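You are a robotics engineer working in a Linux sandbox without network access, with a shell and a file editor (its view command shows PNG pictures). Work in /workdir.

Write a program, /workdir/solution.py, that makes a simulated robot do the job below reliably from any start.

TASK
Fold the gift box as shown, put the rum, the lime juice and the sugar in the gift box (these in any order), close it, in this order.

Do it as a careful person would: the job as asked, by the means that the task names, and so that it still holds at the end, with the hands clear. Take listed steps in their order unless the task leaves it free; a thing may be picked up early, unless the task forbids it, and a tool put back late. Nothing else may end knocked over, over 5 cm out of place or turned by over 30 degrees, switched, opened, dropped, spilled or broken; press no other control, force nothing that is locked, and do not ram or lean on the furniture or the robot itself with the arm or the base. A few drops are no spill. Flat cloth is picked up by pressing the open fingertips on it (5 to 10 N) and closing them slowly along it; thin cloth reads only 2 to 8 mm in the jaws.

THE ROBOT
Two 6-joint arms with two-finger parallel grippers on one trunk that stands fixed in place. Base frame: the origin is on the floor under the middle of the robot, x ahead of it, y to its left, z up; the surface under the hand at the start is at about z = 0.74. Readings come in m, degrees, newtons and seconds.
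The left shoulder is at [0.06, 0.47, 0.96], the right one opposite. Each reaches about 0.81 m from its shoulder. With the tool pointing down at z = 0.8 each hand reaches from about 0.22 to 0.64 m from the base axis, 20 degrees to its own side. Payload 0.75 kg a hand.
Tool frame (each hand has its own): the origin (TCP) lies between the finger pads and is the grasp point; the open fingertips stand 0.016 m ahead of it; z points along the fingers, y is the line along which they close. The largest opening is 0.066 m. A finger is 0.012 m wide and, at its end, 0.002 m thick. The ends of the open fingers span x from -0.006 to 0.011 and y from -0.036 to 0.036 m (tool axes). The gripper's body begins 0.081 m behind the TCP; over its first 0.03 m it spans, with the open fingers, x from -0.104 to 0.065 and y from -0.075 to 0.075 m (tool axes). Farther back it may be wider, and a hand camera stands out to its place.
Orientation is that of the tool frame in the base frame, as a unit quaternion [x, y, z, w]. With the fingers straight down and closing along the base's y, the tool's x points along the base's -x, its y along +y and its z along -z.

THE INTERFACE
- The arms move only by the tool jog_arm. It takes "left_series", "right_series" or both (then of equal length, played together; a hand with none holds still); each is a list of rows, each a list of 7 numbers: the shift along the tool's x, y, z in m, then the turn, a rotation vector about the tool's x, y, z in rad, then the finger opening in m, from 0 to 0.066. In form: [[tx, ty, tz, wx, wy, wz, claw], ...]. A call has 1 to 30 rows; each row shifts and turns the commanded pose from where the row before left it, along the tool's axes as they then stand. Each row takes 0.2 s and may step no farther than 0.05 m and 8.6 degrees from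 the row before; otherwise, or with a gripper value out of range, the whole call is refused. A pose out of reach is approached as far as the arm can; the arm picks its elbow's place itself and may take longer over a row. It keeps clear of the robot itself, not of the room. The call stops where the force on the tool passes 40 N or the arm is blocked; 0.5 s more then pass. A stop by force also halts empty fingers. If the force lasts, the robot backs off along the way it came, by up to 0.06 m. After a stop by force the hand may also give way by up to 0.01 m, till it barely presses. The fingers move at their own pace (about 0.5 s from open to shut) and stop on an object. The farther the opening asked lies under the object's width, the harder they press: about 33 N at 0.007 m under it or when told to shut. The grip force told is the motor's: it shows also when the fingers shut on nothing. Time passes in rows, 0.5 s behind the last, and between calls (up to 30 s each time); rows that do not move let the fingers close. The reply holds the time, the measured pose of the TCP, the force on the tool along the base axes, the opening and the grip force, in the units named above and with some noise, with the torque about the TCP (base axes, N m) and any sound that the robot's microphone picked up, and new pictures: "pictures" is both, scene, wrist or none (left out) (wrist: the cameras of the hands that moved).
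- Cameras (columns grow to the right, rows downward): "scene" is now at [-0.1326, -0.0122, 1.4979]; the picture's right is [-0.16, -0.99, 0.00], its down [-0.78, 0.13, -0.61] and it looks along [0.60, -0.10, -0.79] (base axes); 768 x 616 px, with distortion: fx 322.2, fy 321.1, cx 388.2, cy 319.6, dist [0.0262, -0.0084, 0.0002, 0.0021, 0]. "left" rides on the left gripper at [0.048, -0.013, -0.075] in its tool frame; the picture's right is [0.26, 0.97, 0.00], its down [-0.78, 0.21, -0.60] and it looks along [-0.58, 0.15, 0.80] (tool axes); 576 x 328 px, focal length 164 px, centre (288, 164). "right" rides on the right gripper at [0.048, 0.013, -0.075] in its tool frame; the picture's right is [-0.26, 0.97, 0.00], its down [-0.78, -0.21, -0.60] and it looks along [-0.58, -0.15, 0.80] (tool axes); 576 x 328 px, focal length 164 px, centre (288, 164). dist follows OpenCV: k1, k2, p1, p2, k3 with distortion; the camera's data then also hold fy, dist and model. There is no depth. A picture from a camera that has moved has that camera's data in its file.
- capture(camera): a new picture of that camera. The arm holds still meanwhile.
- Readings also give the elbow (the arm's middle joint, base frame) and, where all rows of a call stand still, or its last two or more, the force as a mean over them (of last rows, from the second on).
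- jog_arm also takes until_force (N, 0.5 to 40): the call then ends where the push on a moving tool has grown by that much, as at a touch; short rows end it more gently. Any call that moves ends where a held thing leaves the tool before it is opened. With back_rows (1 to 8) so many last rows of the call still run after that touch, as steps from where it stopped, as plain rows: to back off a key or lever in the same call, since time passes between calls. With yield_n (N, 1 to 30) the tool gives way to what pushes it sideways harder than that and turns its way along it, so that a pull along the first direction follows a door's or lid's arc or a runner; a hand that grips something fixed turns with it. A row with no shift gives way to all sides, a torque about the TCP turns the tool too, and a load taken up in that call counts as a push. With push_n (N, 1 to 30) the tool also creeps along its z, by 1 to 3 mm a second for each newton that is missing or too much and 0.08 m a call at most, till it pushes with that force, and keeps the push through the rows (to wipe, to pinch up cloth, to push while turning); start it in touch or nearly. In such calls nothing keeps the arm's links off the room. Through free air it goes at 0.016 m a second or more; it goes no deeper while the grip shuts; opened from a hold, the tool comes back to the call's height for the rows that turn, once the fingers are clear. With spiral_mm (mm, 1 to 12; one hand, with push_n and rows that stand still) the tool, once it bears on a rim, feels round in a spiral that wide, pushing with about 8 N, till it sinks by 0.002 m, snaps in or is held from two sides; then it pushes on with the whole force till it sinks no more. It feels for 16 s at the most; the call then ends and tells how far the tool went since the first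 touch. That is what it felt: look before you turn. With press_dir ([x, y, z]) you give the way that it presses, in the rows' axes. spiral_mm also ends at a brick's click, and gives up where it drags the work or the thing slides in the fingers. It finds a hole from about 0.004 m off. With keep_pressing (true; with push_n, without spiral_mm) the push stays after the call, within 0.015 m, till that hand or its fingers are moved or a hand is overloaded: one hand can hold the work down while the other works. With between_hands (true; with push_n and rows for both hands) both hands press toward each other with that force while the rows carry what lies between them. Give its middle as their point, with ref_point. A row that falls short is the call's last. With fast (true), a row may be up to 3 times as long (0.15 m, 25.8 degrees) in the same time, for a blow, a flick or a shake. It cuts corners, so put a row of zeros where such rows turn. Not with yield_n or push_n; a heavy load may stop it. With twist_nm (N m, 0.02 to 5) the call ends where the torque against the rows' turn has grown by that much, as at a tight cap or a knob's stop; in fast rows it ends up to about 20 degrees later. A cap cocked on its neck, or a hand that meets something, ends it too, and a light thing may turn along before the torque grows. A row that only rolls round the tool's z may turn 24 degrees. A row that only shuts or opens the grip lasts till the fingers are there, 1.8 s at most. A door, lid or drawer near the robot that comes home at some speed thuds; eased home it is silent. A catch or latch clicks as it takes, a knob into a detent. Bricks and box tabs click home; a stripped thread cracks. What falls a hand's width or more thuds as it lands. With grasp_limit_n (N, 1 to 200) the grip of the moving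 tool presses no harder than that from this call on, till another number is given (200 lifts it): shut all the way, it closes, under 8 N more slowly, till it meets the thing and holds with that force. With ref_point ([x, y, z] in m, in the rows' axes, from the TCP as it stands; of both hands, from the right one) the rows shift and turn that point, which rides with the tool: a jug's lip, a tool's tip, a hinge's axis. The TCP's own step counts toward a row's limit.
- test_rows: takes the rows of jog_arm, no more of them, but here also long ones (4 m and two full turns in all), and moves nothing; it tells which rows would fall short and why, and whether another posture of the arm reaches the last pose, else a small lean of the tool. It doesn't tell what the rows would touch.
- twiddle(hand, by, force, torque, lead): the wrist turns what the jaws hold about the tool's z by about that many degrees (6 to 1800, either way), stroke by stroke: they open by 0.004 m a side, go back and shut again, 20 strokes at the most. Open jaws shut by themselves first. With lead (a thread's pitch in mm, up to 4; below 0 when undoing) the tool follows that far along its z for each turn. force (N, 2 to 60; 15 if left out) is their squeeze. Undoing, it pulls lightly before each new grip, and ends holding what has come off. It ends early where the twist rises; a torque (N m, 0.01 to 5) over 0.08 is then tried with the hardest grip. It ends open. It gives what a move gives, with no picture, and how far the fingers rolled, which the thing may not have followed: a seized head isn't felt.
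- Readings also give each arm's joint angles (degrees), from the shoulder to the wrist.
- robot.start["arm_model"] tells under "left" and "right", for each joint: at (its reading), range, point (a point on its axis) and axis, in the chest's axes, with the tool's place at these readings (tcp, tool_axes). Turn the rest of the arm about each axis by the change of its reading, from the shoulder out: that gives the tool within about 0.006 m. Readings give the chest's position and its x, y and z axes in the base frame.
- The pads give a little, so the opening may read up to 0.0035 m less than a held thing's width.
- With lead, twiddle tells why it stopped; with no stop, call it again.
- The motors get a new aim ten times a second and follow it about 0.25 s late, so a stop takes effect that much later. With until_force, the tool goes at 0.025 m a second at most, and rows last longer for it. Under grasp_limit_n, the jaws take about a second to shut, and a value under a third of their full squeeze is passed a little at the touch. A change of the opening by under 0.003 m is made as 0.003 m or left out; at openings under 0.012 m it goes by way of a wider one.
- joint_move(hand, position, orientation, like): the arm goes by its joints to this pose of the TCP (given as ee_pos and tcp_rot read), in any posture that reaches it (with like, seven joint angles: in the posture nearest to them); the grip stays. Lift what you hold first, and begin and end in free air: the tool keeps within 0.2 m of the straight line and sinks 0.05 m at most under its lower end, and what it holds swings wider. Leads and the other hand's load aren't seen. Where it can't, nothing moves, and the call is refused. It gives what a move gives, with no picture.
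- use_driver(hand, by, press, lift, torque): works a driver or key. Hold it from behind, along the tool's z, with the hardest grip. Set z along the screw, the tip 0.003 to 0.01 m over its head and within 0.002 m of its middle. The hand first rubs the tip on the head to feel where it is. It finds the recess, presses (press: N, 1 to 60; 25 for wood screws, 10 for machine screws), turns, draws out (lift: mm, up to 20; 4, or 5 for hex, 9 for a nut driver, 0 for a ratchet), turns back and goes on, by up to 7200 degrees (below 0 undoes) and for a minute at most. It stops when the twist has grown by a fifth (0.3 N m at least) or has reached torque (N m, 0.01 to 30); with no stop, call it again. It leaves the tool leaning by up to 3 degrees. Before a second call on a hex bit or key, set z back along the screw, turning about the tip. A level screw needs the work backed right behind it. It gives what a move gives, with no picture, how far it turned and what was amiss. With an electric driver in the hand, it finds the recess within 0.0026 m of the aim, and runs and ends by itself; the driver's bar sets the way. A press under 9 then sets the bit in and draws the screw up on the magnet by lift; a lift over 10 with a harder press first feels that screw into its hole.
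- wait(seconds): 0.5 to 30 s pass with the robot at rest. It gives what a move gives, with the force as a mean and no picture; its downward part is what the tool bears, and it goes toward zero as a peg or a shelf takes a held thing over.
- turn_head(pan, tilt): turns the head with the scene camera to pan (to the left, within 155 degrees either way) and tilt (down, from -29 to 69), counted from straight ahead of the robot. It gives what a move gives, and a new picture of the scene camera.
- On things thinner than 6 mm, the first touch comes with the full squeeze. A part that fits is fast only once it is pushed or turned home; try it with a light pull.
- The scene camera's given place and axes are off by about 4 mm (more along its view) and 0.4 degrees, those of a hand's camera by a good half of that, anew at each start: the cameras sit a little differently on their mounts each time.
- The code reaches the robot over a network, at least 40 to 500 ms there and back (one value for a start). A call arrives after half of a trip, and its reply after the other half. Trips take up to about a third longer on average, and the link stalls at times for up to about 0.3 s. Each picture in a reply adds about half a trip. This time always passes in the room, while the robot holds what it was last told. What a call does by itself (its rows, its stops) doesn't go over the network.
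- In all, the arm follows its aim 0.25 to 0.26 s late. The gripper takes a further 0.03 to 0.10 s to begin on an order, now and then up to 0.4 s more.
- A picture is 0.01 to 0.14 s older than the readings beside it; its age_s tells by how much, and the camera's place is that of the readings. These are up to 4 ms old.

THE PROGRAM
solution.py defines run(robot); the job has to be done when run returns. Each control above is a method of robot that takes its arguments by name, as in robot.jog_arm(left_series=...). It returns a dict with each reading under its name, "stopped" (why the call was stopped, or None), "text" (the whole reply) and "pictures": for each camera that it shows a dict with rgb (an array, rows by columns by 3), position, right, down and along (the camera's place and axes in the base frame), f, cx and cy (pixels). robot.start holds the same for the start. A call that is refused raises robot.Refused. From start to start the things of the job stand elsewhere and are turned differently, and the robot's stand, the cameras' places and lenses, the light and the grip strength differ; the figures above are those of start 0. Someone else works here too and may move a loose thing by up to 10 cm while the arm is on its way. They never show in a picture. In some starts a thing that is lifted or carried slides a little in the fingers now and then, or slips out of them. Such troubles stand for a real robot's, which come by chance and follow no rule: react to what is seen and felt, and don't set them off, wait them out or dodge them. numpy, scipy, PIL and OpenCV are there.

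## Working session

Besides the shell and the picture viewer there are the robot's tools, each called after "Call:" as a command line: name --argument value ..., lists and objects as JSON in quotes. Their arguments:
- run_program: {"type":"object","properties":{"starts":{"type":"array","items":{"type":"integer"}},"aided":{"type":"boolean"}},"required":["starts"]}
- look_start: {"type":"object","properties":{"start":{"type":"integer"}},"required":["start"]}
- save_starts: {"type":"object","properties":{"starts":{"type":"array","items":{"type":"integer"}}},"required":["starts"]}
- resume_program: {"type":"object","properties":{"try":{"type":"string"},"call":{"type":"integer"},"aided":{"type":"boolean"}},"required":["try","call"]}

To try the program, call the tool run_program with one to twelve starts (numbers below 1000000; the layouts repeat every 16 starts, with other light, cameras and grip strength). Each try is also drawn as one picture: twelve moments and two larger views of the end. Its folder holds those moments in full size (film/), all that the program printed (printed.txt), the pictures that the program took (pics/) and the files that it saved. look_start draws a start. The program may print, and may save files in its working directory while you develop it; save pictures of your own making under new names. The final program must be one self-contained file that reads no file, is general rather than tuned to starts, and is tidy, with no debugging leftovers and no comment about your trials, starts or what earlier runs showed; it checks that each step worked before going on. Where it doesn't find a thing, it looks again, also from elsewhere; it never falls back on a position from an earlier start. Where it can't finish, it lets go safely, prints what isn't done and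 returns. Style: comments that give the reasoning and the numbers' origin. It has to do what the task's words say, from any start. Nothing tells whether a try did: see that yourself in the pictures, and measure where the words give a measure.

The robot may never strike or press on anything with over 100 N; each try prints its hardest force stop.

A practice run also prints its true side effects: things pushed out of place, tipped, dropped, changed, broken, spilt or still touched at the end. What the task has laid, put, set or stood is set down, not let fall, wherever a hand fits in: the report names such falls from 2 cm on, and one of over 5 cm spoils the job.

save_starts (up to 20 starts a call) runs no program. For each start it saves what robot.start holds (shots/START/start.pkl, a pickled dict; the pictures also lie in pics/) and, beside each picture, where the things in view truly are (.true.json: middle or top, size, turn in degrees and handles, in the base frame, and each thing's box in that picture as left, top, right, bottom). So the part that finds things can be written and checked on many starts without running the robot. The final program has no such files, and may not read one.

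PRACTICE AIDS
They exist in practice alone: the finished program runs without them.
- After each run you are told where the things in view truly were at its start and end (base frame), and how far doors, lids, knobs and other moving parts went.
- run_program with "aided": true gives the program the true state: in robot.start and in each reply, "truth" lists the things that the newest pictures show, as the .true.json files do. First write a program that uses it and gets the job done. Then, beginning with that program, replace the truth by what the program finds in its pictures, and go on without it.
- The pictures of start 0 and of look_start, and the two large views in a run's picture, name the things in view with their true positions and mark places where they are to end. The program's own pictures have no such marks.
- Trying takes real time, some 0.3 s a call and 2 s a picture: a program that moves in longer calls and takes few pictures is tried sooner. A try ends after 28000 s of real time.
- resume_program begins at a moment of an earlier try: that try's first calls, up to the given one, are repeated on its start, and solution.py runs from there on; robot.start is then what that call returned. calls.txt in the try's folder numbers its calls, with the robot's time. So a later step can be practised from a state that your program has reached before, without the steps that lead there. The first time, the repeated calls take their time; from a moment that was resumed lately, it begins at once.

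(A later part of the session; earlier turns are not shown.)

```bash
cd /workdir; sed -n 1,420p dev/job.py
```

```text
U, V, UP = np.eye(3)
OWN = {"left": 1, "right": -1}
SIDE = {1: "far", -1: "near"}


def spin(axis, degrees):
    return turn(np.asarray(axis, float) * np.radians(degrees))


def spot(x, y, yaw=0.0):
    return frame(spin(UP, yaw), [x, y, TABLE])


def lifted(pose, height):
    return frame(pos=height / 1000 * UP) @ pose


def tool(lean_u, lean_v, az):
    """Orientation with the wrist leaning by these degrees toward +u and +v; the fingers close toward azimuth az."""
    z = -unit([np.tan(np.radians(lean_u)), np.tan(np.radians(lean_v)), 1])
    y = np.array([np.cos(np.radians(az)), np.sin(np.radians(az)), 0])
    y = unit(y - z * (y @ z))
    return np.c_[np.cross(y, z), y, z]


def astride(out, side, roll, lean):
    """Orientation that closes across a crease: finger `side` is the outer one, the wrist is rolled outward by
    `roll` and leans along the crease (toward UP x out) by `lean` degrees."""
    y = side * out
    return spin(np.cross(UP, out), roll) @ spin(out, -lean) @ np.c_[np.cross(y, -UP), y, -UP]


def heel(rot):
    """From the middle of a fingertip to its lower corner (mm)."""
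    return rot[:, 0] * np.clip(2.5 - 100 * rot[2, 0], -6, 11)


def radial(out, degrees, r, off=0.0):
    """The point r along a panel that is folded up by this angle, and off its middle plane on the outer side."""
    c, s = np.cos(np.radians(degrees)), np.sin(np.radians(degrees))
    return out * (r * c + off * s) + UP * (r * s - off * c)


def need(condition, otherwise):
    if not condition:
        raise Stop(otherwise)


class Bench:
    """What all steps share: places in the box's axes, looking, parking, and moving the box."""

    def __init__(self, robot):
        self.robot, self.body = robot, Body(robot)
        self.arms, self.eye = self.body.arms, Tracker(self.body)
        self.edge = 0.25

    def at(self, place, rot):
        """Pose for a place (mm) and an orientation in the box's axes."""
        return self.eye.box @ frame(rot, np.array(place, float) / 1000)

    def on(self, panel, place, rot, angles):
        """Pose that rides on a panel, given in the flat blank's coordinates (mm), for these changed angles."""
        return folded(self.eye.box, self.eye.angles | angles)[panel] @ frame(rot, np.array(place, float) / 1000)

    def where(self, hand):
        return apply(inverse(self.eye.box), self.arms[hand].pose[:3, 3]) * 1000

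    def force(self, force):
        return self.eye.box[:3, :3] @ np.asarray(force, float)

    def holds(self, hand, least, most):
        return least < self.arms[hand].width * 1000 < most

    def rise(self, hand, height):
        pose = self.arms[hand].aim
        if pose[2, 3] < TABLE + height / 1000 - 0.002:
            self.body.move(hand, [frame(pose[:3, :3], [*pose[:2, 3], TABLE + height / 1000])], 0.015)

    def over(self, hand, pose, opening, height=85):
        """Brings the hand over a pose, above the walls."""
        self.rise(hand, height)
        self.body.swing(hand, frame(pose[:3, :3], [*pose[:2, 3], TABLE + height / 1000]), opening / 1000)

    def park(self, hand, x=0.33, y=0.42):
        pose = frame(tool(0, 0, 90), [x, OWN[hand] * y, TABLE + 0.22])
        if gap(self.arms[hand].aim, pose)[0] > 0.03:
            self.rise(hand, 110)
            self.body.swing(hand, pose)

    def release(self, hand, by=12):
        self.body.grip(hand, min(OPEN, self.arms[hand].width + by / 1000), grasp_limit_n=200)

    def withdraw(self):
        """Lets go and takes both hands away, each first backward along its fingers."""
        self.body.carrying = False
        for hand in ("right", "left"):
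            arm = self.arms[hand]
            for move in (lambda: self.release(hand, 45) if arm.width > 0.001 else None,
                         lambda: self.body.move(hand, [arm.aim @ frame(pos=-0.04 * UP)], 0.01), lambda: self.park(hand)):
                try:
                    move()
                except Stop as stop:
                    print("on the way back:", stop)

    def settle(self, hand, pose, within=0.0012):
        """Corrects for where the joints' friction left the hand."""
        arm = self.arms[hand]
        self.body.move(hand, [pose], 0.008)
        for _ in range(2):
            miss = pose[:3, 3] - arm.pose[:3, 3]
            if np.linalg.norm(miss[:2]) < within:
                break
            self.body.move(hand, [frame(pos=miss * [0.8, 0.8, 0]) @ arm.aim] * 2)

    def look(self, camera, options=({},)):
        self.eye.loosen()
        seen = self.eye.look(camera, None, 3, options) or self.eye.look("scene", None, 3, options)
        need(seen, "the box isn't seen where it was")

    def gauge(self, camera, panel, angles):
        """Measures a crease that may stand near any of these angles."""
        self.look(camera, [{panel: angle} for angle in angles])
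        return self.eye.angles[panel]

    def locate(self):
        """Finds the box anew, from other places of the hands and the head if need be."""
        yaws = np.degrees(yaw_of(self.eye.box)) + np.arange(-48, 49, 4)
        for x, y, pan in ((0.33, 0.42, 0), (0.25, 0.6, 12), (0.45, 0.62, -12)):
            for hand in HANDS:
                self.park(hand, x, y)
            self.robot.turn_head(pan=pan, tilt=55)
            if self.eye.search(yaws):
                return
        raise Stop("the box isn't found")

    def calibrate(self):
        """Shows the blank to each hand's camera in six postures, which tells the joints' zero errors."""
        for hand, s in OWN.items():
            seen = 0
            for x, y, z, lean_u, lean_v, az in ((300, 130, 150, 15, 0, 50), (340, 220, 120, 0, 0, 0), (350, 100, 110, 0, 30, 0),
                                                (400, 130, 110, -25, 10, 80), (430, 180, 100, 0, 10, 20), (330, 40, 100, -10, 35, -20)):
                self.body.swing(hand, frame(tool(lean_u, s * lean_v, 90 + s * (az - 90)), [x / 1000, s * y / 1000, TABLE + z / 1000]), OPEN)
                seen += self.eye.look(hand, tries=6)
            self.park(hand)
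            need(seen >= 3, f"the {hand} camera doesn't show the blank")
        view = self.eye.capture("scene")
        self.edge = table_edge(view, self.eye.camera("scene", view, self.eye.state))

    def hold(self, hand, u, v, lean_u=-10, lean_v=30, force=10):
        """Pins the board down with the shut fingers."""
        rot = tool(lean_u, OWN[hand] * lean_v, 90)
        pose = self.at(np.array([u, v, 3.0]) - heel(rot), rot)
        self.over(hand, pose, 0)
        self.body.move(hand, [lifted(pose, 10)], 0.012)
        self.body.move(hand, [pose], 0.003, push=-3 * UP)
        self.body.press(hand, -force * UP)

    def slide(self, goal, force=6):
        """Drags the blank to the goal pose with a fingertip of each hand."""
        for _ in range(4):
            shift, angle = gap(self.eye.box, goal)
            if shift < 0.012 and angle < 5:
                return
            for hand, v in (("left", 130), ("right", -200)):
                x = apply(self.eye.box, v / 1000 * V)[0]
                self.hold(hand, np.clip((0.38 - x) * 1000, -60, 60), v, lean_u=0, lean_v=15, force=force)
            start, tips = self.eye.box, {hand: arm.aim for hand, arm in self.arms.items()}
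            n = int(np.clip(max(shift / 0.006, angle / 1.5), 4, 30))
            shifts = [blend(start, goal, s) @ inverse(start) for s in np.linspace(0, 1, n + 1)[1:]]
            self.body.together({hand: [m @ tip for m in shifts] for hand, tip in tips.items()}, -force * UP)
            self.eye.place(goal)
            self.eye.loosen(0.01, 0.04)
            for hand in HANDS:
                self.park(hand)
            self.look("scene")
        raise Stop("the blank doesn't slide to its place")

    def take_front(self):
        """The left hand grips the double front wall."""
        pose = lambda: self.at([0, 93.3, 14], astride(V, 1, 0, 0))
        if not (self.holds("left", 6, 11) and gap(self.arms["left"].pose, pose())[0] < 0.015):
            self.over("left", pose(), 40)
            self.look("left")
            self.body.move("left", [pose()], 0.01)
            self.body.grip("left", 0, 5, grasp_limit_n=200)
            need(self.holds("left", 6, 11), "the fingers missed the front wall")

    def carry(self, goal):
        """Drags the box by its front wall, and keeps hold of it."""
        self.take_front()
        grip = inverse(self.eye.box) @ self.arms["left"].aim
        goal = frame(goal[:3, :3], [*goal[:2, 3], self.eye.box[2, 3]])
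        self.body.move("left", [blend(self.eye.box, goal, s) @ grip for s in np.linspace(0, 1, 4 + int(gap(self.eye.box, goal)[1] / 3))[1:]], 0.01)
        self.eye.place(self.arms["left"].pose @ inverse(grip))

    def work_place(self, x=0.362, inside=0.09, y=0.07):
        """Where the box lies for the work: at x, but with its middle this far inside the table's edge."""
        return spot(max(x, self.edge + inside), y)

    def first_place(self):
        """The near side is folded farther out, where its ear lies on the table and the hand clears the robot's plate."""
        return self.work_place(0.398, 0.135, 0.075)


class Tray(Bench):
    """Folds the sides, the ears and the front wall."""

    def pinch(self, su, hover, squeeze, down, upto=42):
        """Lifts a flat side: one finger presses the floor by the crease, the other takes the side's edge and rolls up."""
        hand, arm, body = "left", self.arms["left"], self.body
        out, side, edge, opening = su * U, 1, np.array([su * 144.7, 74, 0]), 61
        rot = lambda tilt: spin(np.cross(UP, out), tilt) @ astride(out, side, 0, 0)
        # Places are those of the outer fingertip.
        pose = lambda place, tilt: self.at(place - side * opening / 2 * rot(tilt)[:, 1], rot(tilt))
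        tip = lambda finger: apply(inverse(self.eye.box) @ arm.pose, finger * side * arm.width / 2 * V) * 1000
        self.over(hand, pose(edge, 0), opening, 75)
        body.move(hand, [pose(edge + 12 * out + 35 * UP, 0)], 0.012, grasp_limit_n=200)
        self.look(hand)
        opening = arm.width * 1000

        def touch(place, tilt, force):
            body.move(hand, [pose(place, tilt)], 0.003, push=-3 * UP)
            body.press(hand, -force * UP, 3)

        self.settle(hand, pose(edge + 1 * out + 10 * UP, 0))
        touch(edge + 1 * out + 2 * UP, 0, 6)
        board = tip(-1)[2]
        log('      inner', tip(-1), tip(1))
        body.move(hand, [pose(edge + 7 * out + 8 * UP, 6)], 0.004)
        touch(edge + 7 * out - UP, 6, 6)
        table = tip(1)[2]
        log('      outer', tip(-1), tip(1))
        body.move(hand, [pose(edge - 2 * out + table * UP, 6)], 0.002, push=self.force(-2 * UP - 4 * out))
        log('      slid', tip(-1), tip(1))
        level, trim = np.degrees(np.arcsin((board - table - hover) / opening)), 0.0
        for _ in range(4):
            body.move(hand, [pose(tip(1) * [1, 1, 0] + (table + hover) * UP, level + trim)] * 2, push=self.force(-down * UP - 2 * out))
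            miss = level - np.degrees(np.arcsin((tip(-1) - tip(1))[2] / opening))
            log('      set', tip(-1), tip(1), level, '%.2f' % miss, arm.force)
            if abs(miss) < 0.25:
                break
            trim += miss
        body.press(hand, -down * UP, 1)
        body.grip(hand, 0, 6, grasp_limit_n=squeeze)
        log('      shut', tip(-1), tip(1), arm.width * 1000)
        if self.holds(hand, 48, 65):
            pivot, opening, angles = tip(-1), arm.width * 1000, np.linspace(0, upto, 15)[1:]
            body.trace(hand, [pose(pivot + 2 * np.sin(np.radians(t)) * UP + radial(out, t - level, opening), level + trim - t) for t in angles],
                       [-UP * down * (1 - t / 150) for t in angles])
        log('      rolled', tip(-1), tip(1), arm.force, arm.width * 1000); snap('      roll')
        body.move(hand, [lifted(arm.aim, 6)] * 2, opening=min(OPEN, arm.width + 0.006), grasp_limit_n=200)
        body.grip(hand, OPEN, 1)
        body.move(hand, [self.at([*self.where(hand)[:2], 70], rot(-0.6 * upto))], 0.012)

    def sweep(self, hand, panel, crease, width, upto, roll, lean, dwell=1.0):
        """Folds a panel along the box's side, whose edge stands off the table, with the inner face of the outer finger."""
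        body, su = self.body, int(np.sign(crease[0]))
        out, side, crease = su * U, -su * OWN[hand], np.array([*crease, 1.5])

        def pose(angle, start, shift=np.zeros(3)):
            rho = np.interp(angle, [50, 130], [roll, 0])
            rot = astride(out, side, rho, lean)
            depth = np.clip((radial(out, start, width, 1.5)[2] - 2) / np.cos(np.radians(roll)), 6, 15)
            tip = radial(out, angle, width, 1.5) - np.interp(angle, [min(start, 65), 70], [depth, 11]) * radial(out, max(angle, 90 - rho), 1)
            return self.at(crease + tip + shift - heel(rot) - 33 * side * rot[:, 1], rot)

        def push(angle):
            return self.force(radial(out, angle + 90, 1.2 + angle / 40) - out * np.interp(angle, [35, 70], [3, 0]))

        self.over(hand, pose(25, 25, 10 * out), 66, 90)
        body.move(hand, [pose(25, 25, 10 * out + 60 * UP)], 0.012, grasp_limit_n=200)
        self.look(hand)
        start = min(self.eye.angles[panel], 65)
        body.move(hand, [pose(start, start, 10 * out + 25 * UP), pose(start, start, 10 * out), pose(start, start, 2 * out)], 0.006)
        body.move(hand, [pose(start, start)] * 3, push=push(start))
        angles = np.arange(start, upto + 1, 3)[1:]
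        body.trace(hand, [pose(a, start) for a in angles], [push(a) for a in angles])
        # The board resists more toward the end, and the soft arm lags by that: push on till the finger is there.
        for more in (1.6, 2.2, 2.8, 0):
            lag = 1000 * (self.arms[hand].pose - pose(angles[-1], start))[2, 3]
            snap('      swept'); log('        lag', lag, self.where(hand), self.arms[hand].force)
            if lag < 3.5 or self.arms[hand].force[2] > 24 or not more:
                break
            body.move(hand, [pose(angles[-1], start)] * 2, push=more * push(angles[-1]))
        self.robot.wait(seconds=dwell)
        body.move(hand, [pose(a, start) for a in np.arange(upto, min(70, upto - 30), -9)])
        self.rise(hand, 90)

    def gauge_side(self, su):
        """Measures a side's angle from over the floor, where its edge shifts most against the table as it rises."""
        names = [SIDE[su] + part for part in (" side", " front ear", " back ear")]
        self.over("left", self.at([su * 35, 85, 0], astride(su * U, -su, 0, 0)), 66, 80)
        self.look("left", [dict(zip(names, (wall, ear, ear))) for wall, ear in ((0, 0), (12, 0), (24, 0), (55, 0), (84, -10), (92, -40))])
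        return self.eye.angles[names[0]]

    def fold_side(self, su):
        wall = SIDE[su] + " side"
        roll, lean = (10, 20) if su > 0 else (8, 0)
        self.slide(self.first_place() if su < 0 else self.work_place(inside=0.055, y=0.085))
        self.hold("right", -su * 10, -85, -su * 8, force=15)
        stand = self.gauge_side(su) if self.attempt else 0
        for hover in (0.2, 0.0, 0.5, 0.2, 0.0):
            if stand < 14:
                self.pinch(su, hover, 11 if stand < 3 else 13, 14)
            else:
                self.sweep("left", wall, (su * 91.5, 50), 53.2, 168, roll, lean)
            stand = self.gauge_side(su)
            if stand > 84:
                return
        raise Stop("the side doesn't stand")

    def tuck_ear(self, su, sv):
        """Takes an ear of a standing side by its faces and swings it inward."""
        body, wall = self.body, SIDE[su] + " side"
        ear, hand = SIDE[su] + (" front ear" if sv > 0 else " back ear"), "left" if sv > 0 else "right"
        lean = (-5, -6) if su > 0 > sv else (0, 0)

        def pose(stand, angle):
            panel = folded(np.eye(4), {wall: stand, ear: angle})[ear]
            place = apply(panel, np.array([su * 131.5, sv * 129.1, 1.5]) / 1000) * 1000
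            return self.at(place, tool(*lean, np.degrees(np.arctan2(*(-su * sv * panel[1::-1, 2])))))

        self.over(hand, pose(self.eye.angles[wall], self.eye.angles[ear]), 55)
        self.look(hand, [{ear: a} for a in (-30, 0, 30, 75)] if self.attempt else [{}])
        stand, start = self.eye.angles[wall], self.eye.angles[ear]
        body.move(hand, [lifted(pose(stand, start), 25), pose(stand, start)], 0.01, opening=0.045)
        body.grip(hand, 0, 6, grasp_limit_n=6)
        need(self.holds(hand, 1, 8), "the fingers missed the ear")
        self.eye.expect(4, {ear: 75})
        lean_out = lambda a: np.interp(a, [50, 110], [min(stand, 80), min(stand, 86)])
        body.move(hand, [pose(lean_out(a), a) for a in np.arange(start, 148, 5)])
        need(self.holds(hand, 1, 8), "the ear slipped from the fingers")
        body.move(hand, [pose(min(stand, 88), a) for a in np.arange(145, 79, -5)])
        self.release(hand, 22)
        self.rise(hand, 85)

    def tuck_ears(self, sv):
        """One hand pins the far end of the blank while the other tucks both ears of its own end."""
        self.slide(self.work_place(inside=0.055, y=0.08))
        pinning = "right" if sv > 0 else "left"
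        self.park("left" if sv > 0 else "right")
        self.hold(pinning, 0, -sv * 125)
        for su in (1, -1):
            if (su, sv) not in self.done:
                self.tuck_ear(su, sv)
                self.done.add((su, sv))

    def front_pose(self, v, z, roll, opening=0.0, lean=0.0):
        """The inner fingertip of the left hand is at (v, z)."""
        rot = astride(V, 1, roll, -lean)
        return self.at(np.array([12, v, z]) + rot[:, 1] * opening / 2, rot)

    def take_near_side(self):
        rot = astride(-U, -1, 0, 22)
        pose = lambda stand, back=0: self.at(np.array([-91.5, -15, 1.5]) + radial(-U, stand, 37.2) - back * rot[:, 2], rot)
        self.over("right", pose(self.eye.angles["near side"], 45), 50)
        self.look("right")
        stand = self.eye.angles["near side"]
        self.body.move("right", [pose(stand, 30), pose(stand)], 0.01, opening=0.035)
        self.body.grip("right", 0, 6, grasp_limit_n=200)
        need(self.holds("right", 1, 6), "the fingers missed the near side")
        self.body.move("right", [pose(90)] * 2)
        return pose(90)

    def lift_front(self):
        """Raises the straight front wall by its end; gives the way on for the left hand."""
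        body, pose = self.body, self.front_pose
        tip = lambda a: np.array([0, 96.7, 1.5]) + radial(V, a, 111, 4) - np.interp(a, [10, 60, 90], [8, 13, 20]) * radial(V, max(a, 72), 1)
        self.over("left", pose(228, 35, 35), 0, 125)
        body.move("left", [pose(228, 35, 35)], 0.012)
        self.look("left")
        start = self.eye.angles["front wall"]
        held = self.take_near_side()
        if start < 20:
            # Lifted by its side, the blank lets a fingertip under the wall's end.
            body.move("left", [pose(222, 4, 35)], 0.008)
            body.move("right", [lifted(held, 30)], 0.006)
            body.move("left", [pose(212, 3, 35), pose(203, 6, 35)], 0.003)
            body.move("right", [held], 0.005)
        body.press("right", -8 * UP)
        body.move("left", [pose(*tip(a)[1:], np.interp(a, [50, 90], [35, 22])) for a in np.arange(max(10, start - 25), 91, 2.5)],
                  push=self.force(-2 * V))
        return (84, 92, 22, 0), (70, 86, 22, 20), (60, 74, 22, 48), (56, 60, 22, 48)

    def catch_front(self):
        """Comes down astride a front wall that has sprung half open; gives the way on for the left hand."""
        self.take_near_side()
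        self.body.press("right", -8 * UP)
        self.over("left", self.front_pose(90, 100, 35, 66), 66, 100)
        self.look("left")
        return (90, 78, 35, 66), (80, 72, 35, 60), (62, 60, 25, 52)

    def fold_front(self):
        body, pose, creases = self.body, self.front_pose, ("front wall", "wall top", "inner wall")
        self.slide(self.work_place())
        self.park("right")
        way = self.lift_front() if self.eye.angles["inner wall"] < 35 else self.catch_front()
        self.eye.expect(6, dict(zip(creases, (52, 34, 72))))
        clicks = body.clicks
        for place in (*way, (58, 47, 18, 44), (62, 35, 10, 38, 7), (68, 24, 4, 32, 14), (74, 18, 0, 28, 20)):
            body.move("left", [pose(*place)], 0.004, opening=place[3] / 1000)
            if place[1]<40: snap('      way %s'%(place,), "left"); log('        ', self.where("left"), self.arms["left"].force)
        # The tabs scrape over the floor and jam there, unless the inner finger lifts the wall a little as it pushes.
        for _ in range(3):
            body.grip("left", 0, 4, grasp_limit_n=200); snap('      shut', "left")
            body.move("left", [pose(86, self.where("left")[2] + 5, 8, 12, 20)] * 4); snap('      lifted', "left")
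            if self.holds("left", 6, 10):
                break
            body.grip("left", 0.027)
            body.move("left", [pose(78, 10, 0, 27, 20)], 0.004)
        need(self.holds("left", 6, 10), "the inner wall isn't between the fingers")
        body.move("left", [pose(88.5, self.where("left")[2] - 3, -2, 9, 20)] * 4); snap('      low', "left")
        self.release("right", 25)
        sprung = dict(self.eye.angles), dict(self.eye.unsure)
        self.eye.expect(0, dict(zip(creases, (90, 82, 99))) | {f"{s} {p}": 90 for s in SIDE.values() for p in ("side", "front ear")})
        try:
            if body.clicks < clicks + 2:
                self.press_ridge(clicks + 2)
```

```bash
cd /workdir; sed -n 420,820p dev/job.py
```

```text
                self.press_ridge(clicks + 2)
        except Stop:
            self.eye.angles, self.eye.unsure = sprung
            raise
        self.park("right")
        self.release("left", 25)
        self.rise("left", 85)

    def press_ridge(self, clicks):
        """While the left hand holds the tabs over their slots, a right fingertip presses them home."""
        body, rot = self.body, tool(-6, -24, 0)
        ridge = lambda: self.at(np.array([-68, 90.5, 57]) - 2.5 * rot[:, 0], rot)
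        self.over("right", ridge(), 0, 95)
        self.eye.loosen(0.006, 0.03)
        self.look("right")
        self.settle("right", lifted(ridge(), 8))
        body.grip("left", 0, 2, grasp_limit_n=8)
        body.move("right", [ridge()], 0.003, push=-4 * UP)
        for force in (9, 12, 14):
            body.press("right", -force * UP); snap('      press %d' % force, "left"); log('        ', self.where("right"), self.arms["right"].force, self.arms["left"].width * 1000)
            if body.clicks >= clicks:
                break
        body.move("right", [lifted(ridge(), 15), frame(pos=self.force([0, -0.06, 0.05])) @ ridge()], 0.008)
        need(body.clicks >= clicks, "the tabs didn't click home")

    def flatten_ear(self, su):
        """Pushes a back ear on till it lies against its side."""
        body, hand, rot = self.body, "right", astride(-V, -1, 30, 0)

        def pose(angle):
            along = np.array([-su * np.sin(np.radians(angle)), -np.cos(np.radians(angle)), 0])
            centre = np.array([su * 91.5, -93.1, 53]) + 42 * along - 10 * su * np.cross(along, UP)
            return self.at(centre + 15 * rot[:, 2] - 2.5 * rot[:, 0], rot)

        self.carry(self.work_place())
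        self.over(hand, pose(50), 0)
        self.look(hand)
        body.move(hand, [pose(50)], 0.01)
        angles = np.arange(55, 176, 5)
        body.trace(hand, [pose(a) for a in angles], [self.force(su * np.clip((a - 150) / 10, 0, 1) * U) for a in angles])
        self.robot.wait(seconds=3)
        body.move(hand, [pose(a) for a in np.arange(175, 69, -10)] + [lifted(pose(70), 45)])
        self.eye.expect(0, {SIDE[su] + " back ear": 100})


class Lid(Tray):
    """Folds the wings, the flap and the back wall, and closes the box."""

    def tipped(self, degrees):
        """Change of the box's pose when it is tipped forward about its front edge."""
        edge = self.at([0, 98.2, 0], np.eye(3))
        return edge @ frame(spin(U, -degrees)) @ inverse(edge)

    def behind(self, tip, roll=45):
        """The shut right fingertips are at this place, with the wrist leaning back."""
        rot = astride(-V, -1, roll, 0)
        return self.at(np.array(tip) - 2.5 * rot[:, 0], rot)

    def under_lid(self, length, angle):
        return self.behind(np.array([0, -149.6, 1.5]) + radial(-V, angle, length, 3) - 25 * radial(-V, max(angle, 65), 1), 42)

    def lift_lid(self, length, upto):
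        """Tips the box and lifts the lid's end with the right fingers; gives the tipping and the left hand's level pose."""
        body, hand = self.body, "right"
        self.carry(self.work_place())
        held, start = self.arms["left"].aim, self.eye.angles["lid"] - 3
        first = lambda: frame(pos=self.force(-0.03 * V)) @ self.tipped(8) @ self.under_lid(length, start)
        self.rise(hand, 110)
        body.swing(hand, lifted(first(), 70), 0)
        self.look(hand)
        tipped = self.tipped(8)
        body.move("left", [tipped @ held], 0.02)
        body.move(hand, [first(), tipped @ self.under_lid(length, start)], 0.01)
        body.move(hand, [tipped @ self.under_lid(length, a) for a in np.arange(start, upto + 1, 2.5)])
        return tipped, held

    def raise_lid(self):
        body = self.body
        tipped, held = self.lift_lid(227, 120)
        self.robot.wait(seconds=10)
        body.move("right", [tipped @ self.under_lid(227, a) for a in np.arange(120, 35, -5)])
        body.move("right", [frame(pos=self.force([0, -0.05, 0.02])) @ self.arms["right"].aim])
        body.move("left", [held] * 3)
        self.eye.expect(3, {"back wall": 0, "flap": 0})
        need(self.gauge("scene", "lid", (5, 30, 54)) > 35, "the lid doesn't stay up")

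    def fold_wing(self, su):
        body, hand, wing = self.body, "right", SIDE[su] + " wing"
        rot = spin(UP, su * (15 + 5 * su)) @ np.c_[-U, UP, V]
        pose = lambda a, back=0: self.on(wing, [su * 121, -304 - back, 1.5], rot, {wing: a})
        self.take_front()
        body.swing(hand, pose(self.eye.angles[wing], 90), 0.05)
        self.eye.expect(4, {"lid": self.eye.angles["lid"]})
        self.look(hand, [{wing: a} for a in (0, 35, 74)] if self.attempt else [{}])
        start = self.eye.angles[wing]
        body.move(hand, [pose(start)], 0.012)
        body.grip(hand, 0, 4, grasp_limit_n=200)
        need(self.holds(hand, 0.8, 6), "the fingers missed the wing")
        self.eye.expect(6, {wing: 74})
        body.move(hand, [pose(a) for a in np.arange(start, 141, 5)])
        self.robot.wait(seconds=2)
        need(self.holds(hand, 0.8, 6), "the wing slipped from the fingers")
        body.move(hand, [pose(a) for a in np.arange(140, 70, -6)])
        body.grip(hand, 0.03, 2)
        body.move(hand, [pose(70, 90)], 0.015)

    def fold_flap(self):
        body, hand = self.body, "right"
        pose = lambda lid, flap, back=0: self.on("flap", [0, -358 - back, 1.5], np.c_[-U, UP, V], {"lid": lid, "flap": flap})
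        now = lambda: np.array([self.eye.angles["lid"], self.eye.angles["flap"]])
        self.take_front()
        body.swing(hand, pose(*now(), 55), 0.05)
        self.eye.expect(4, {"lid": self.eye.angles["lid"]})
        self.look(hand)
        body.move(hand, [pose(*now())], 0.012)
        body.grip(hand, 0, 4, grasp_limit_n=200)
        need(self.holds(hand, 0.8, 6), "the fingers missed the flap")
        stations = [now(), (30, 50), (2, 110), (2, 85)]
        for a, b in zip(stations, stations[1:]):
            body.move(hand, [pose(*step) for step in np.linspace(a, b, int(np.abs(np.subtract(a, b)).max() / 3) + 2)[1:]])
        need(self.holds(hand, 0.8, 6), "the flap slipped from the fingers")
        # The outer finger stays on the flap while the inner one lifts away.
        rot = astride(-V, -1, 3, 0)
        swept = lambda angle, opening: self.at(np.array([0, -332.6, 1.5]) + radial(-V, angle, 33, 1.5) + opening / 2 * rot[:, 1], rot)
        body.move(hand, [swept(88, 3)], 0.004)
        body.move(hand, [swept(92, 66)], 0.011, opening=OPEN)
        angles = np.arange(92, 143, 3)
        body.trace(hand, [swept(a, 66) for a in angles], [self.force(radial(-V, a + 90, 1.2 + a / 40)) for a in angles])
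        self.robot.wait(seconds=1)
        body.move(hand, [swept(a, 66) for a in np.arange(140, 79, -8)])
        self.rise(hand, 120)
        self.eye.expect(4, {"lid": 7, "back wall": -1, "flap": 82})

    def crease_wing(self, su):
        """Folds a standing wing nearly flat on the lid, while the left hand pins the lid."""
        wing = SIDE[su] + " wing"
        if not (self.holds("left", -1, 1) and self.where("left")[2] < 15):
            self.park("right")
            self.release("left", 25)
            self.hold("left", 0, -162, 0, 35)
        self.eye.expect(2, {"lid": 1, "back wall": -1})
        self.sweep("right", wing, (su * 87.2, -270), 45.2, 160, 10, -su * 12, 3)
        need(self.gauge("right", wing, (74, 94)) > 85, "the wing doesn't stay upright")

    def at_back_wall(self, angle, shift=np.zeros(3)):
        tip = np.array([0, -96.7, 1.5]) + radial(-V, angle, 52.9, 3) - np.interp(angle, [45, 90], [24, 14]) * radial(-V, max(angle, 62), 1)
        return self.behind(tip + shift)

    def raise_back_wall(self):
        body, hand = self.body, "right"
        self.park(hand)
        self.eye.expect(4, {"lid": 5})
        tipped, held = self.lift_lid(183, 92)
        body.move(hand, [tipped @ self.behind([0, v, z], 50) for v, z in ((-148, 140), (-152, 40))], 0.012)
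        body.move(hand, [tipped @ self.at_back_wall(0, s * V) for s in (-22, 2)], 0.006)
        angles = np.arange(0, 93, 2.5)
        body.trace(hand, [tipped @ self.at_back_wall(a) for a in angles],
                   [self.force(radial(-V, a + 90, 1 + a / 30) + np.interp(a, [30, 70], [3, 0]) * V) for a in angles])
        self.robot.wait(seconds=20)
        body.move(hand, [tipped @ self.at_back_wall(a) for a in np.arange(90, 19, -6)] + [tipped @ self.behind([0, -260, 40])])
        body.move("left", [held] * 3)
        self.park(hand)
        self.look("scene", [{"back wall": wall, "lid": lid} for wall, lid in ((48, 36), (5, 40), (25, 36), (0, 5))])
        need(self.eye.angles["back wall"] + self.eye.angles["lid"] > 65, "the back wall doesn't stay up")

    def in_front(self, v, z):
        """The leading corners of the open left fingertips are at (v, z)."""
        rot = tool(0, 50, 0)
        rot = rot if rot[2, 0] < 0 else rot @ spin(UP, 180)
        return self.at(np.array([0, v, z]) + 6 * rot[:, 0], rot)

    def on_lid(self, wall, lid, reach=14, off=0.0):
        """The shut right fingertips stand on the lid's outer face, this far from its crease."""
        tip = apply(folded(np.eye(4), {"back wall": wall, "lid": lid})["lid"], np.array([0, -149.6 - reach, -2 - off]) / 1000)
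        return self.behind(tip * 1000, np.interp(wall + lid, [90, 180], [55, 30]))

    def press_lid(self, *stations):
        """Stations are the angles of back wall and lid, and the push forward and down (N)."""
        steps = np.vstack([np.linspace(a, b, 13)[1:] for a, b in zip(stations, stations[1:])])
        self.body.trace("right", [self.on_lid(wall, lid) for wall, lid, _, _ in steps],
                        [self.force(forward * V - down * UP) for _, _, forward, down in steps])

    def close(self):
        body = self.body
        self.carry(self.work_place())
        self.release("left", 30)
        self.rise("left", 90)
        body.swing("left", self.in_front(125, 90), OPEN)
        self.eye.loosen(0.005, 0.05)
        self.look("left")
        body.move("left", [self.in_front(108, 42), self.in_front(98.2, 42)], 0.008)
        now = lambda: (self.eye.angles["back wall"], self.eye.angles["lid"])
        body.swing("right", lifted(self.on_lid(*now(), off=60), 30), 0)
        self.look("right")
        wall, lid = now()
        body.move("right", [self.on_lid(wall, lid, off=10)], 0.01)
        self.press_lid((wall, lid, 0, 0), (84, lid, 2, 0), (84, 65, 2, 3), (84, 85, 2, 6))
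        body.move("left", [self.in_front(*place) for place in ((112, 45), (112, 80), (98, 80), (83, 78), (83, 70))], 0.004)
        body.move("left", [self.in_front(112, 72), self.in_front(112, 45), self.in_front(98.2, 42)], 0.006)
        self.press_lid((84, 85, 2, 6), (84, 95, 2, 10), (90, 90, 5, 14), (90, 90, 12, 20))
        body.move("right", [self.on_lid(90, 90)] * 3, push=-3 * UP)
        body.move("right", [self.on_lid(90, 90, off=10)], 0.002)
        body.move("right", [self.on_lid(90, 90, -30, 60)], 0.01)
        body.move("left", [self.in_front(130, 70)], 0.01)
        for hand in HANDS:
            self.park(hand)
        self.robot.wait(seconds=10)
        self.look("scene", [{"back wall": wall, "lid": lid} for wall, lid in ((89, 91), (86, 75), (55, 42))])
        need(self.eye.angles["back wall"] + self.eye.angles["lid"] > 175, "the lid doesn't stay shut")


class Job(Lid):
    """Handles the things, and runs the steps."""

    def __init__(self, robot):
        super().__init__(robot)
        self.attempt, self.done, self.things = 0, set(), {}

    def survey(self, item):
        """Finds a thing with the scene camera, with the hands moved out of the way if need be."""
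        for x, y in ((0.33, 0.42), (0.25, 0.25), (0.27, 0.62), (0.5, 0.6)):
            for hand in HANDS:
                self.park(hand, x, y)
            view = self.eye.capture("scene")
            camera = self.eye.camera("scene", view, self.eye.state)
            score, pose = max((item.find(view, camera, (0.49, s * 0.33), (0.28, 0.33)) for s in (1, -1)), key=lambda found: found[0])
            if score > item.least:
                self.things[item] = pose
                return
        raise Stop(f"the {item.name} isn't found")

    def in_reach(self, hand, *poses):
        postures = (self.arms[hand].posture(pose) for pose in poses)
        return all(q is not None and q[2] > np.radians(22) and q[4] > np.radians(15) and abs(q[5]) < np.radians(160) for q in postures)

    @staticmethod
    def grip_on(item, roll, lean, az):
        """The fingers' pose in the thing's axes: by its heavy part, 12 mm down its sides."""
        return frame(tool(roll, lean, az), np.array([0, -10 * bool(item.marks), item.height - 12]) / 1000)

    def pick(self, hand, item, grip):
        body, pose = self.body, self.things[item]
        self.over(hand, pose @ grip, 66, 110)
        for height in (95, 45):
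            for _ in range(3):
                body.move(hand, [lifted(pose @ grip, height)], 0.015, grasp_limit_n=200)
                view = self.eye.capture(hand)
                camera = self.eye.camera(hand, view, self.eye.state)
                score, seen = item.refine(view, camera, pose)
                if score < item.least:
                    score, seen = item.find(view, camera, pose[:2, 3], (0.12, 0.12))
                need(score > item.least - 0.05, f"the {item.name} isn't under the hand")
                if not item.marks and gap(seen, pose)[1] > 90:
                    seen = seen @ frame(spin(UP, 180))
                (shift, angle), pose = gap(seen, pose), seen
                self.things[item] = pose
                need(angle < 60, f"the {item.name} lies another way round")
                if shift < 0.02 and angle < 10:
                    break
        self.settle(hand, lifted(pose @ grip, 22), 0.002)
        body.move(hand, [pose @ grip], 0.005)
        body.grip(hand, 0, 6, grasp_limit_n=22)
        need(self.holds(hand, item.width - 6, item.width + 4), f"the fingers missed the {item.name}")
        body.carrying = True

    def convey(self, hand, goal):
        """Along a straight line, turning about the upright the way round that the wrist allows."""
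        arm = self.arms[hand]
        start, q = arm.aim, arm.goal + arm.error
        angle, end = yaw_of(goal @ inverse(start)), arm.posture(goal)
        need(end is not None, f"the {hand} hand can't reach {goal[:3, 3].round(3)}")
        wrist = (end - q)[[0, 5]] @ arm.axes[[0, 5], 2]
        angle += 2 * np.pi * round((wrist - angle) / (2 * np.pi))
        turned = lambda s: frame(turn([0, 0, s * angle]) @ start[:3, :3], blend(start, goal, s)[:3, 3])
        self.body.move(hand, [turned(s) for s in np.linspace(0, 1, int(abs(angle) / 0.1) + 2)[1:-1]] + [goal], 0.015)

    def set_down(self, hand, item, pose):
        self.settle(hand, lifted(pose, 25), 0.002)
        self.body.move(hand, [lifted(pose, -1.5)] * 3, 0.004)
        self.body.carrying = False
        self.body.grip(hand, item.width / 1000 + 0.007, 4, grasp_limit_n=200)
        self.body.move(hand, [lifted(pose, 25), lifted(pose, 75)], 0.008)

    def in_the_way(self, item, pose):
        """Whether the blank or the hands would meet a thing that lies here while the box is folded."""
        corners = apply(pose, item.corners)
        if ((corners[:, 0] < 0.575) & (corners[:, 1] > -0.41) & (corners[:, 1] < 0.385)).any():
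            return True
        for s in np.linspace(0, 1, 6):
            u, v, _ = apply(inverse(blend(self.eye.box, self.first_place(), s)), corners).T * 1000
            if ((np.abs(u) < 160) & (v > -395) & (v < 225)).any() and s > 0:
                return True
        return False

    def shift(self, item):
        """Lays a thing on a free spot at the side, well in reach."""
        pose = self.things[item]
        hand = "left" if pose[1, 3] > 0 else "right"
        others = [other[:2, 3] for thing, other in self.things.items() if thing is not item]
        goals = [spot(x, OWN[hand] * y, yaw) for x in np.arange(max(0.32, self.edge + 0.07), 0.54, 0.03)
                 for y in np.arange(0.44, 0.57, 0.02) for yaw in np.degrees(yaw_of(pose)) + np.arange(-90, 91, 30)]
        goals = [g for g in goals if all(np.linalg.norm(g[:2, 3] - other) > 0.135 for other in others) and not self.in_the_way(item, g)]
        goals.sort(key=lambda g: gap(g, pose) @ np.array([1, 0.001]))
        grips = (self.grip_on(item, roll, lean, az) for roll in (0, 8, -8) for lean in (0, 12, -12, 24, -24, 36, -36, 45, -45) for az in (0, 180))
        for grip in grips:
            if self.in_reach(hand, pose @ grip, lifted(pose @ grip, 100)):
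                goal = next((g for g in goals[:40] if self.in_reach(hand, g @ grip, lifted(g @ grip, 75))), None)
                if goal is not None:
                    break
        else:
            raise Stop(f"the {item.name} is out of reach")
        self.pick(hand, item, grip)
        self.rise(hand, 45)
        self.convey(hand, lifted(goal @ grip, 35))
        self.set_down(hand, item, goal @ grip)
        self.things[item] = goal

    def clear_table(self):
        for item in ITEMS:
            self.survey(item)
        for _ in range(2 * len(ITEMS)):
            blocking = [item for item in ITEMS if self.in_the_way(item, self.things[item])]
            if not blocking:
                return
            self.shift(blocking[0])
            self.survey(blocking[0])
        raise Stop("a thing stays in the way")

    def turn_box(self):
        """Turns the open box to face the robot, so that both hands can come in low over its sides."""
        self.park("right")
        goal = spot(self.work_place()[0, 3], -0.02, 90)
        for _ in range(3):
            self.carry(goal)
            self.release("left", 25)
            self.park("left")
            self.eye.loosen(0.008, 0.08)
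            self.look("scene")
            if gap(self.eye.box, goal)[0] < 0.02 and gap(self.eye.box, goal)[1] < 8:
                return
        raise Stop("the box doesn't turn")

    def load(self, item):
        self.survey(item)
        for _ in range(2):
            pose = self.things[item]
            hand = "left" if pose[1, 3] > self.eye.box[1, 3] else "right"
            goal = lambda: self.eye.box @ item.place
            ways = [(self.grip_on(item, 0, -8, az), flip) for az in ((0, 180) if item.marks else (0,)) for flip in ((0,) if item.marks else (0, 180))]
            ways = [(grip, flip) for grip, flip in ways if self.in_reach(
                hand, goal() @ grip, *(lifted(pose @ frame(spin(UP, flip)) @ grip, z) for z in (0, 100)))]
            if ways:
                break
            self.shift(item)
        need(ways, f"the {item.name} is out of reach")
        grip, flip = ways[0]
        self.things[item] = pose @ frame(spin(UP, flip))
        self.pick(hand, item, grip)
        held = lambda: inverse(self.eye.box) @ goal() @ grip
        beside = lambda u, z: self.at([u, 25, held()[2, 3] * 1000 + z], held()[:3, :3])
        self.rise(hand, 45)
        self.convey(hand, beside(OWN[hand] * 185, 32))
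        self.body.move(hand, [beside(OWN[hand] * 170, 64), beside(held()[0, 3] * 1000, 64), lifted(goal() @ grip, 64)], 0.012)
        self.look(hand)
        self.set_down(hand, item, goal() @ grip)
        self.body.move(hand, [beside(held()[0, 3] * 1000, 100)], 0.012)
        view = self.eye.capture(hand)
        score, pose = item.refine(view, self.eye.camera(hand, view, self.eye.state), goal(), TABLE + BOARD)
        self.body.move(hand, [beside(OWN[hand] * 185, 100)])
        need(score > item.least - 0.1, f"the {item.name} isn't seen in the box")
        self.things[item] = pose

    def steps(self):
        return [("find the blank", self.locate), ("calibrate the hands", self.calibrate), ("clear the table", self.clear_table),
                *((f"fold the {SIDE[su]} side", partial(self.fold_side, su)) for su in (-1, 1)),
                ("tuck the front ears", partial(self.tuck_ears, 1)), ("tuck the back ears", partial(self.tuck_ears, -1)),
                ("fold the front wall", self.fold_front),
                *((f"crease the {SIDE[su]} back ear", partial(self.flatten_ear, su)) for su in SIDE),
                ("raise the lid", self.raise_lid),
                *((f"fold the {SIDE[su]} wing", partial(self.fold_wing, su)) for su in SIDE),
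                ("fold the flap", self.fold_flap),
                *((f"crease the {SIDE[su]} wing", partial(self.crease_wing, su)) for su in SIDE),
                ("raise the back wall", self.raise_back_wall), ("turn the box", self.turn_box),
                *((f"put in the {item.name}", partial(self.load, item)) for item in ITEMS),
                ("close the box", self.close)]

    def do(self, name, action, tries=5):
        """Tries a step till its checks pass; between tries the hands go away and the box is found anew."""
        for self.attempt in range(tries):
            try:
                if self.attempt:
                    self.locate()
                action()
                return True
            except (Stop, self.robot.Refused) as stop:
                print(f"{name}: {stop}")
                self.withdraw()
        return False
```

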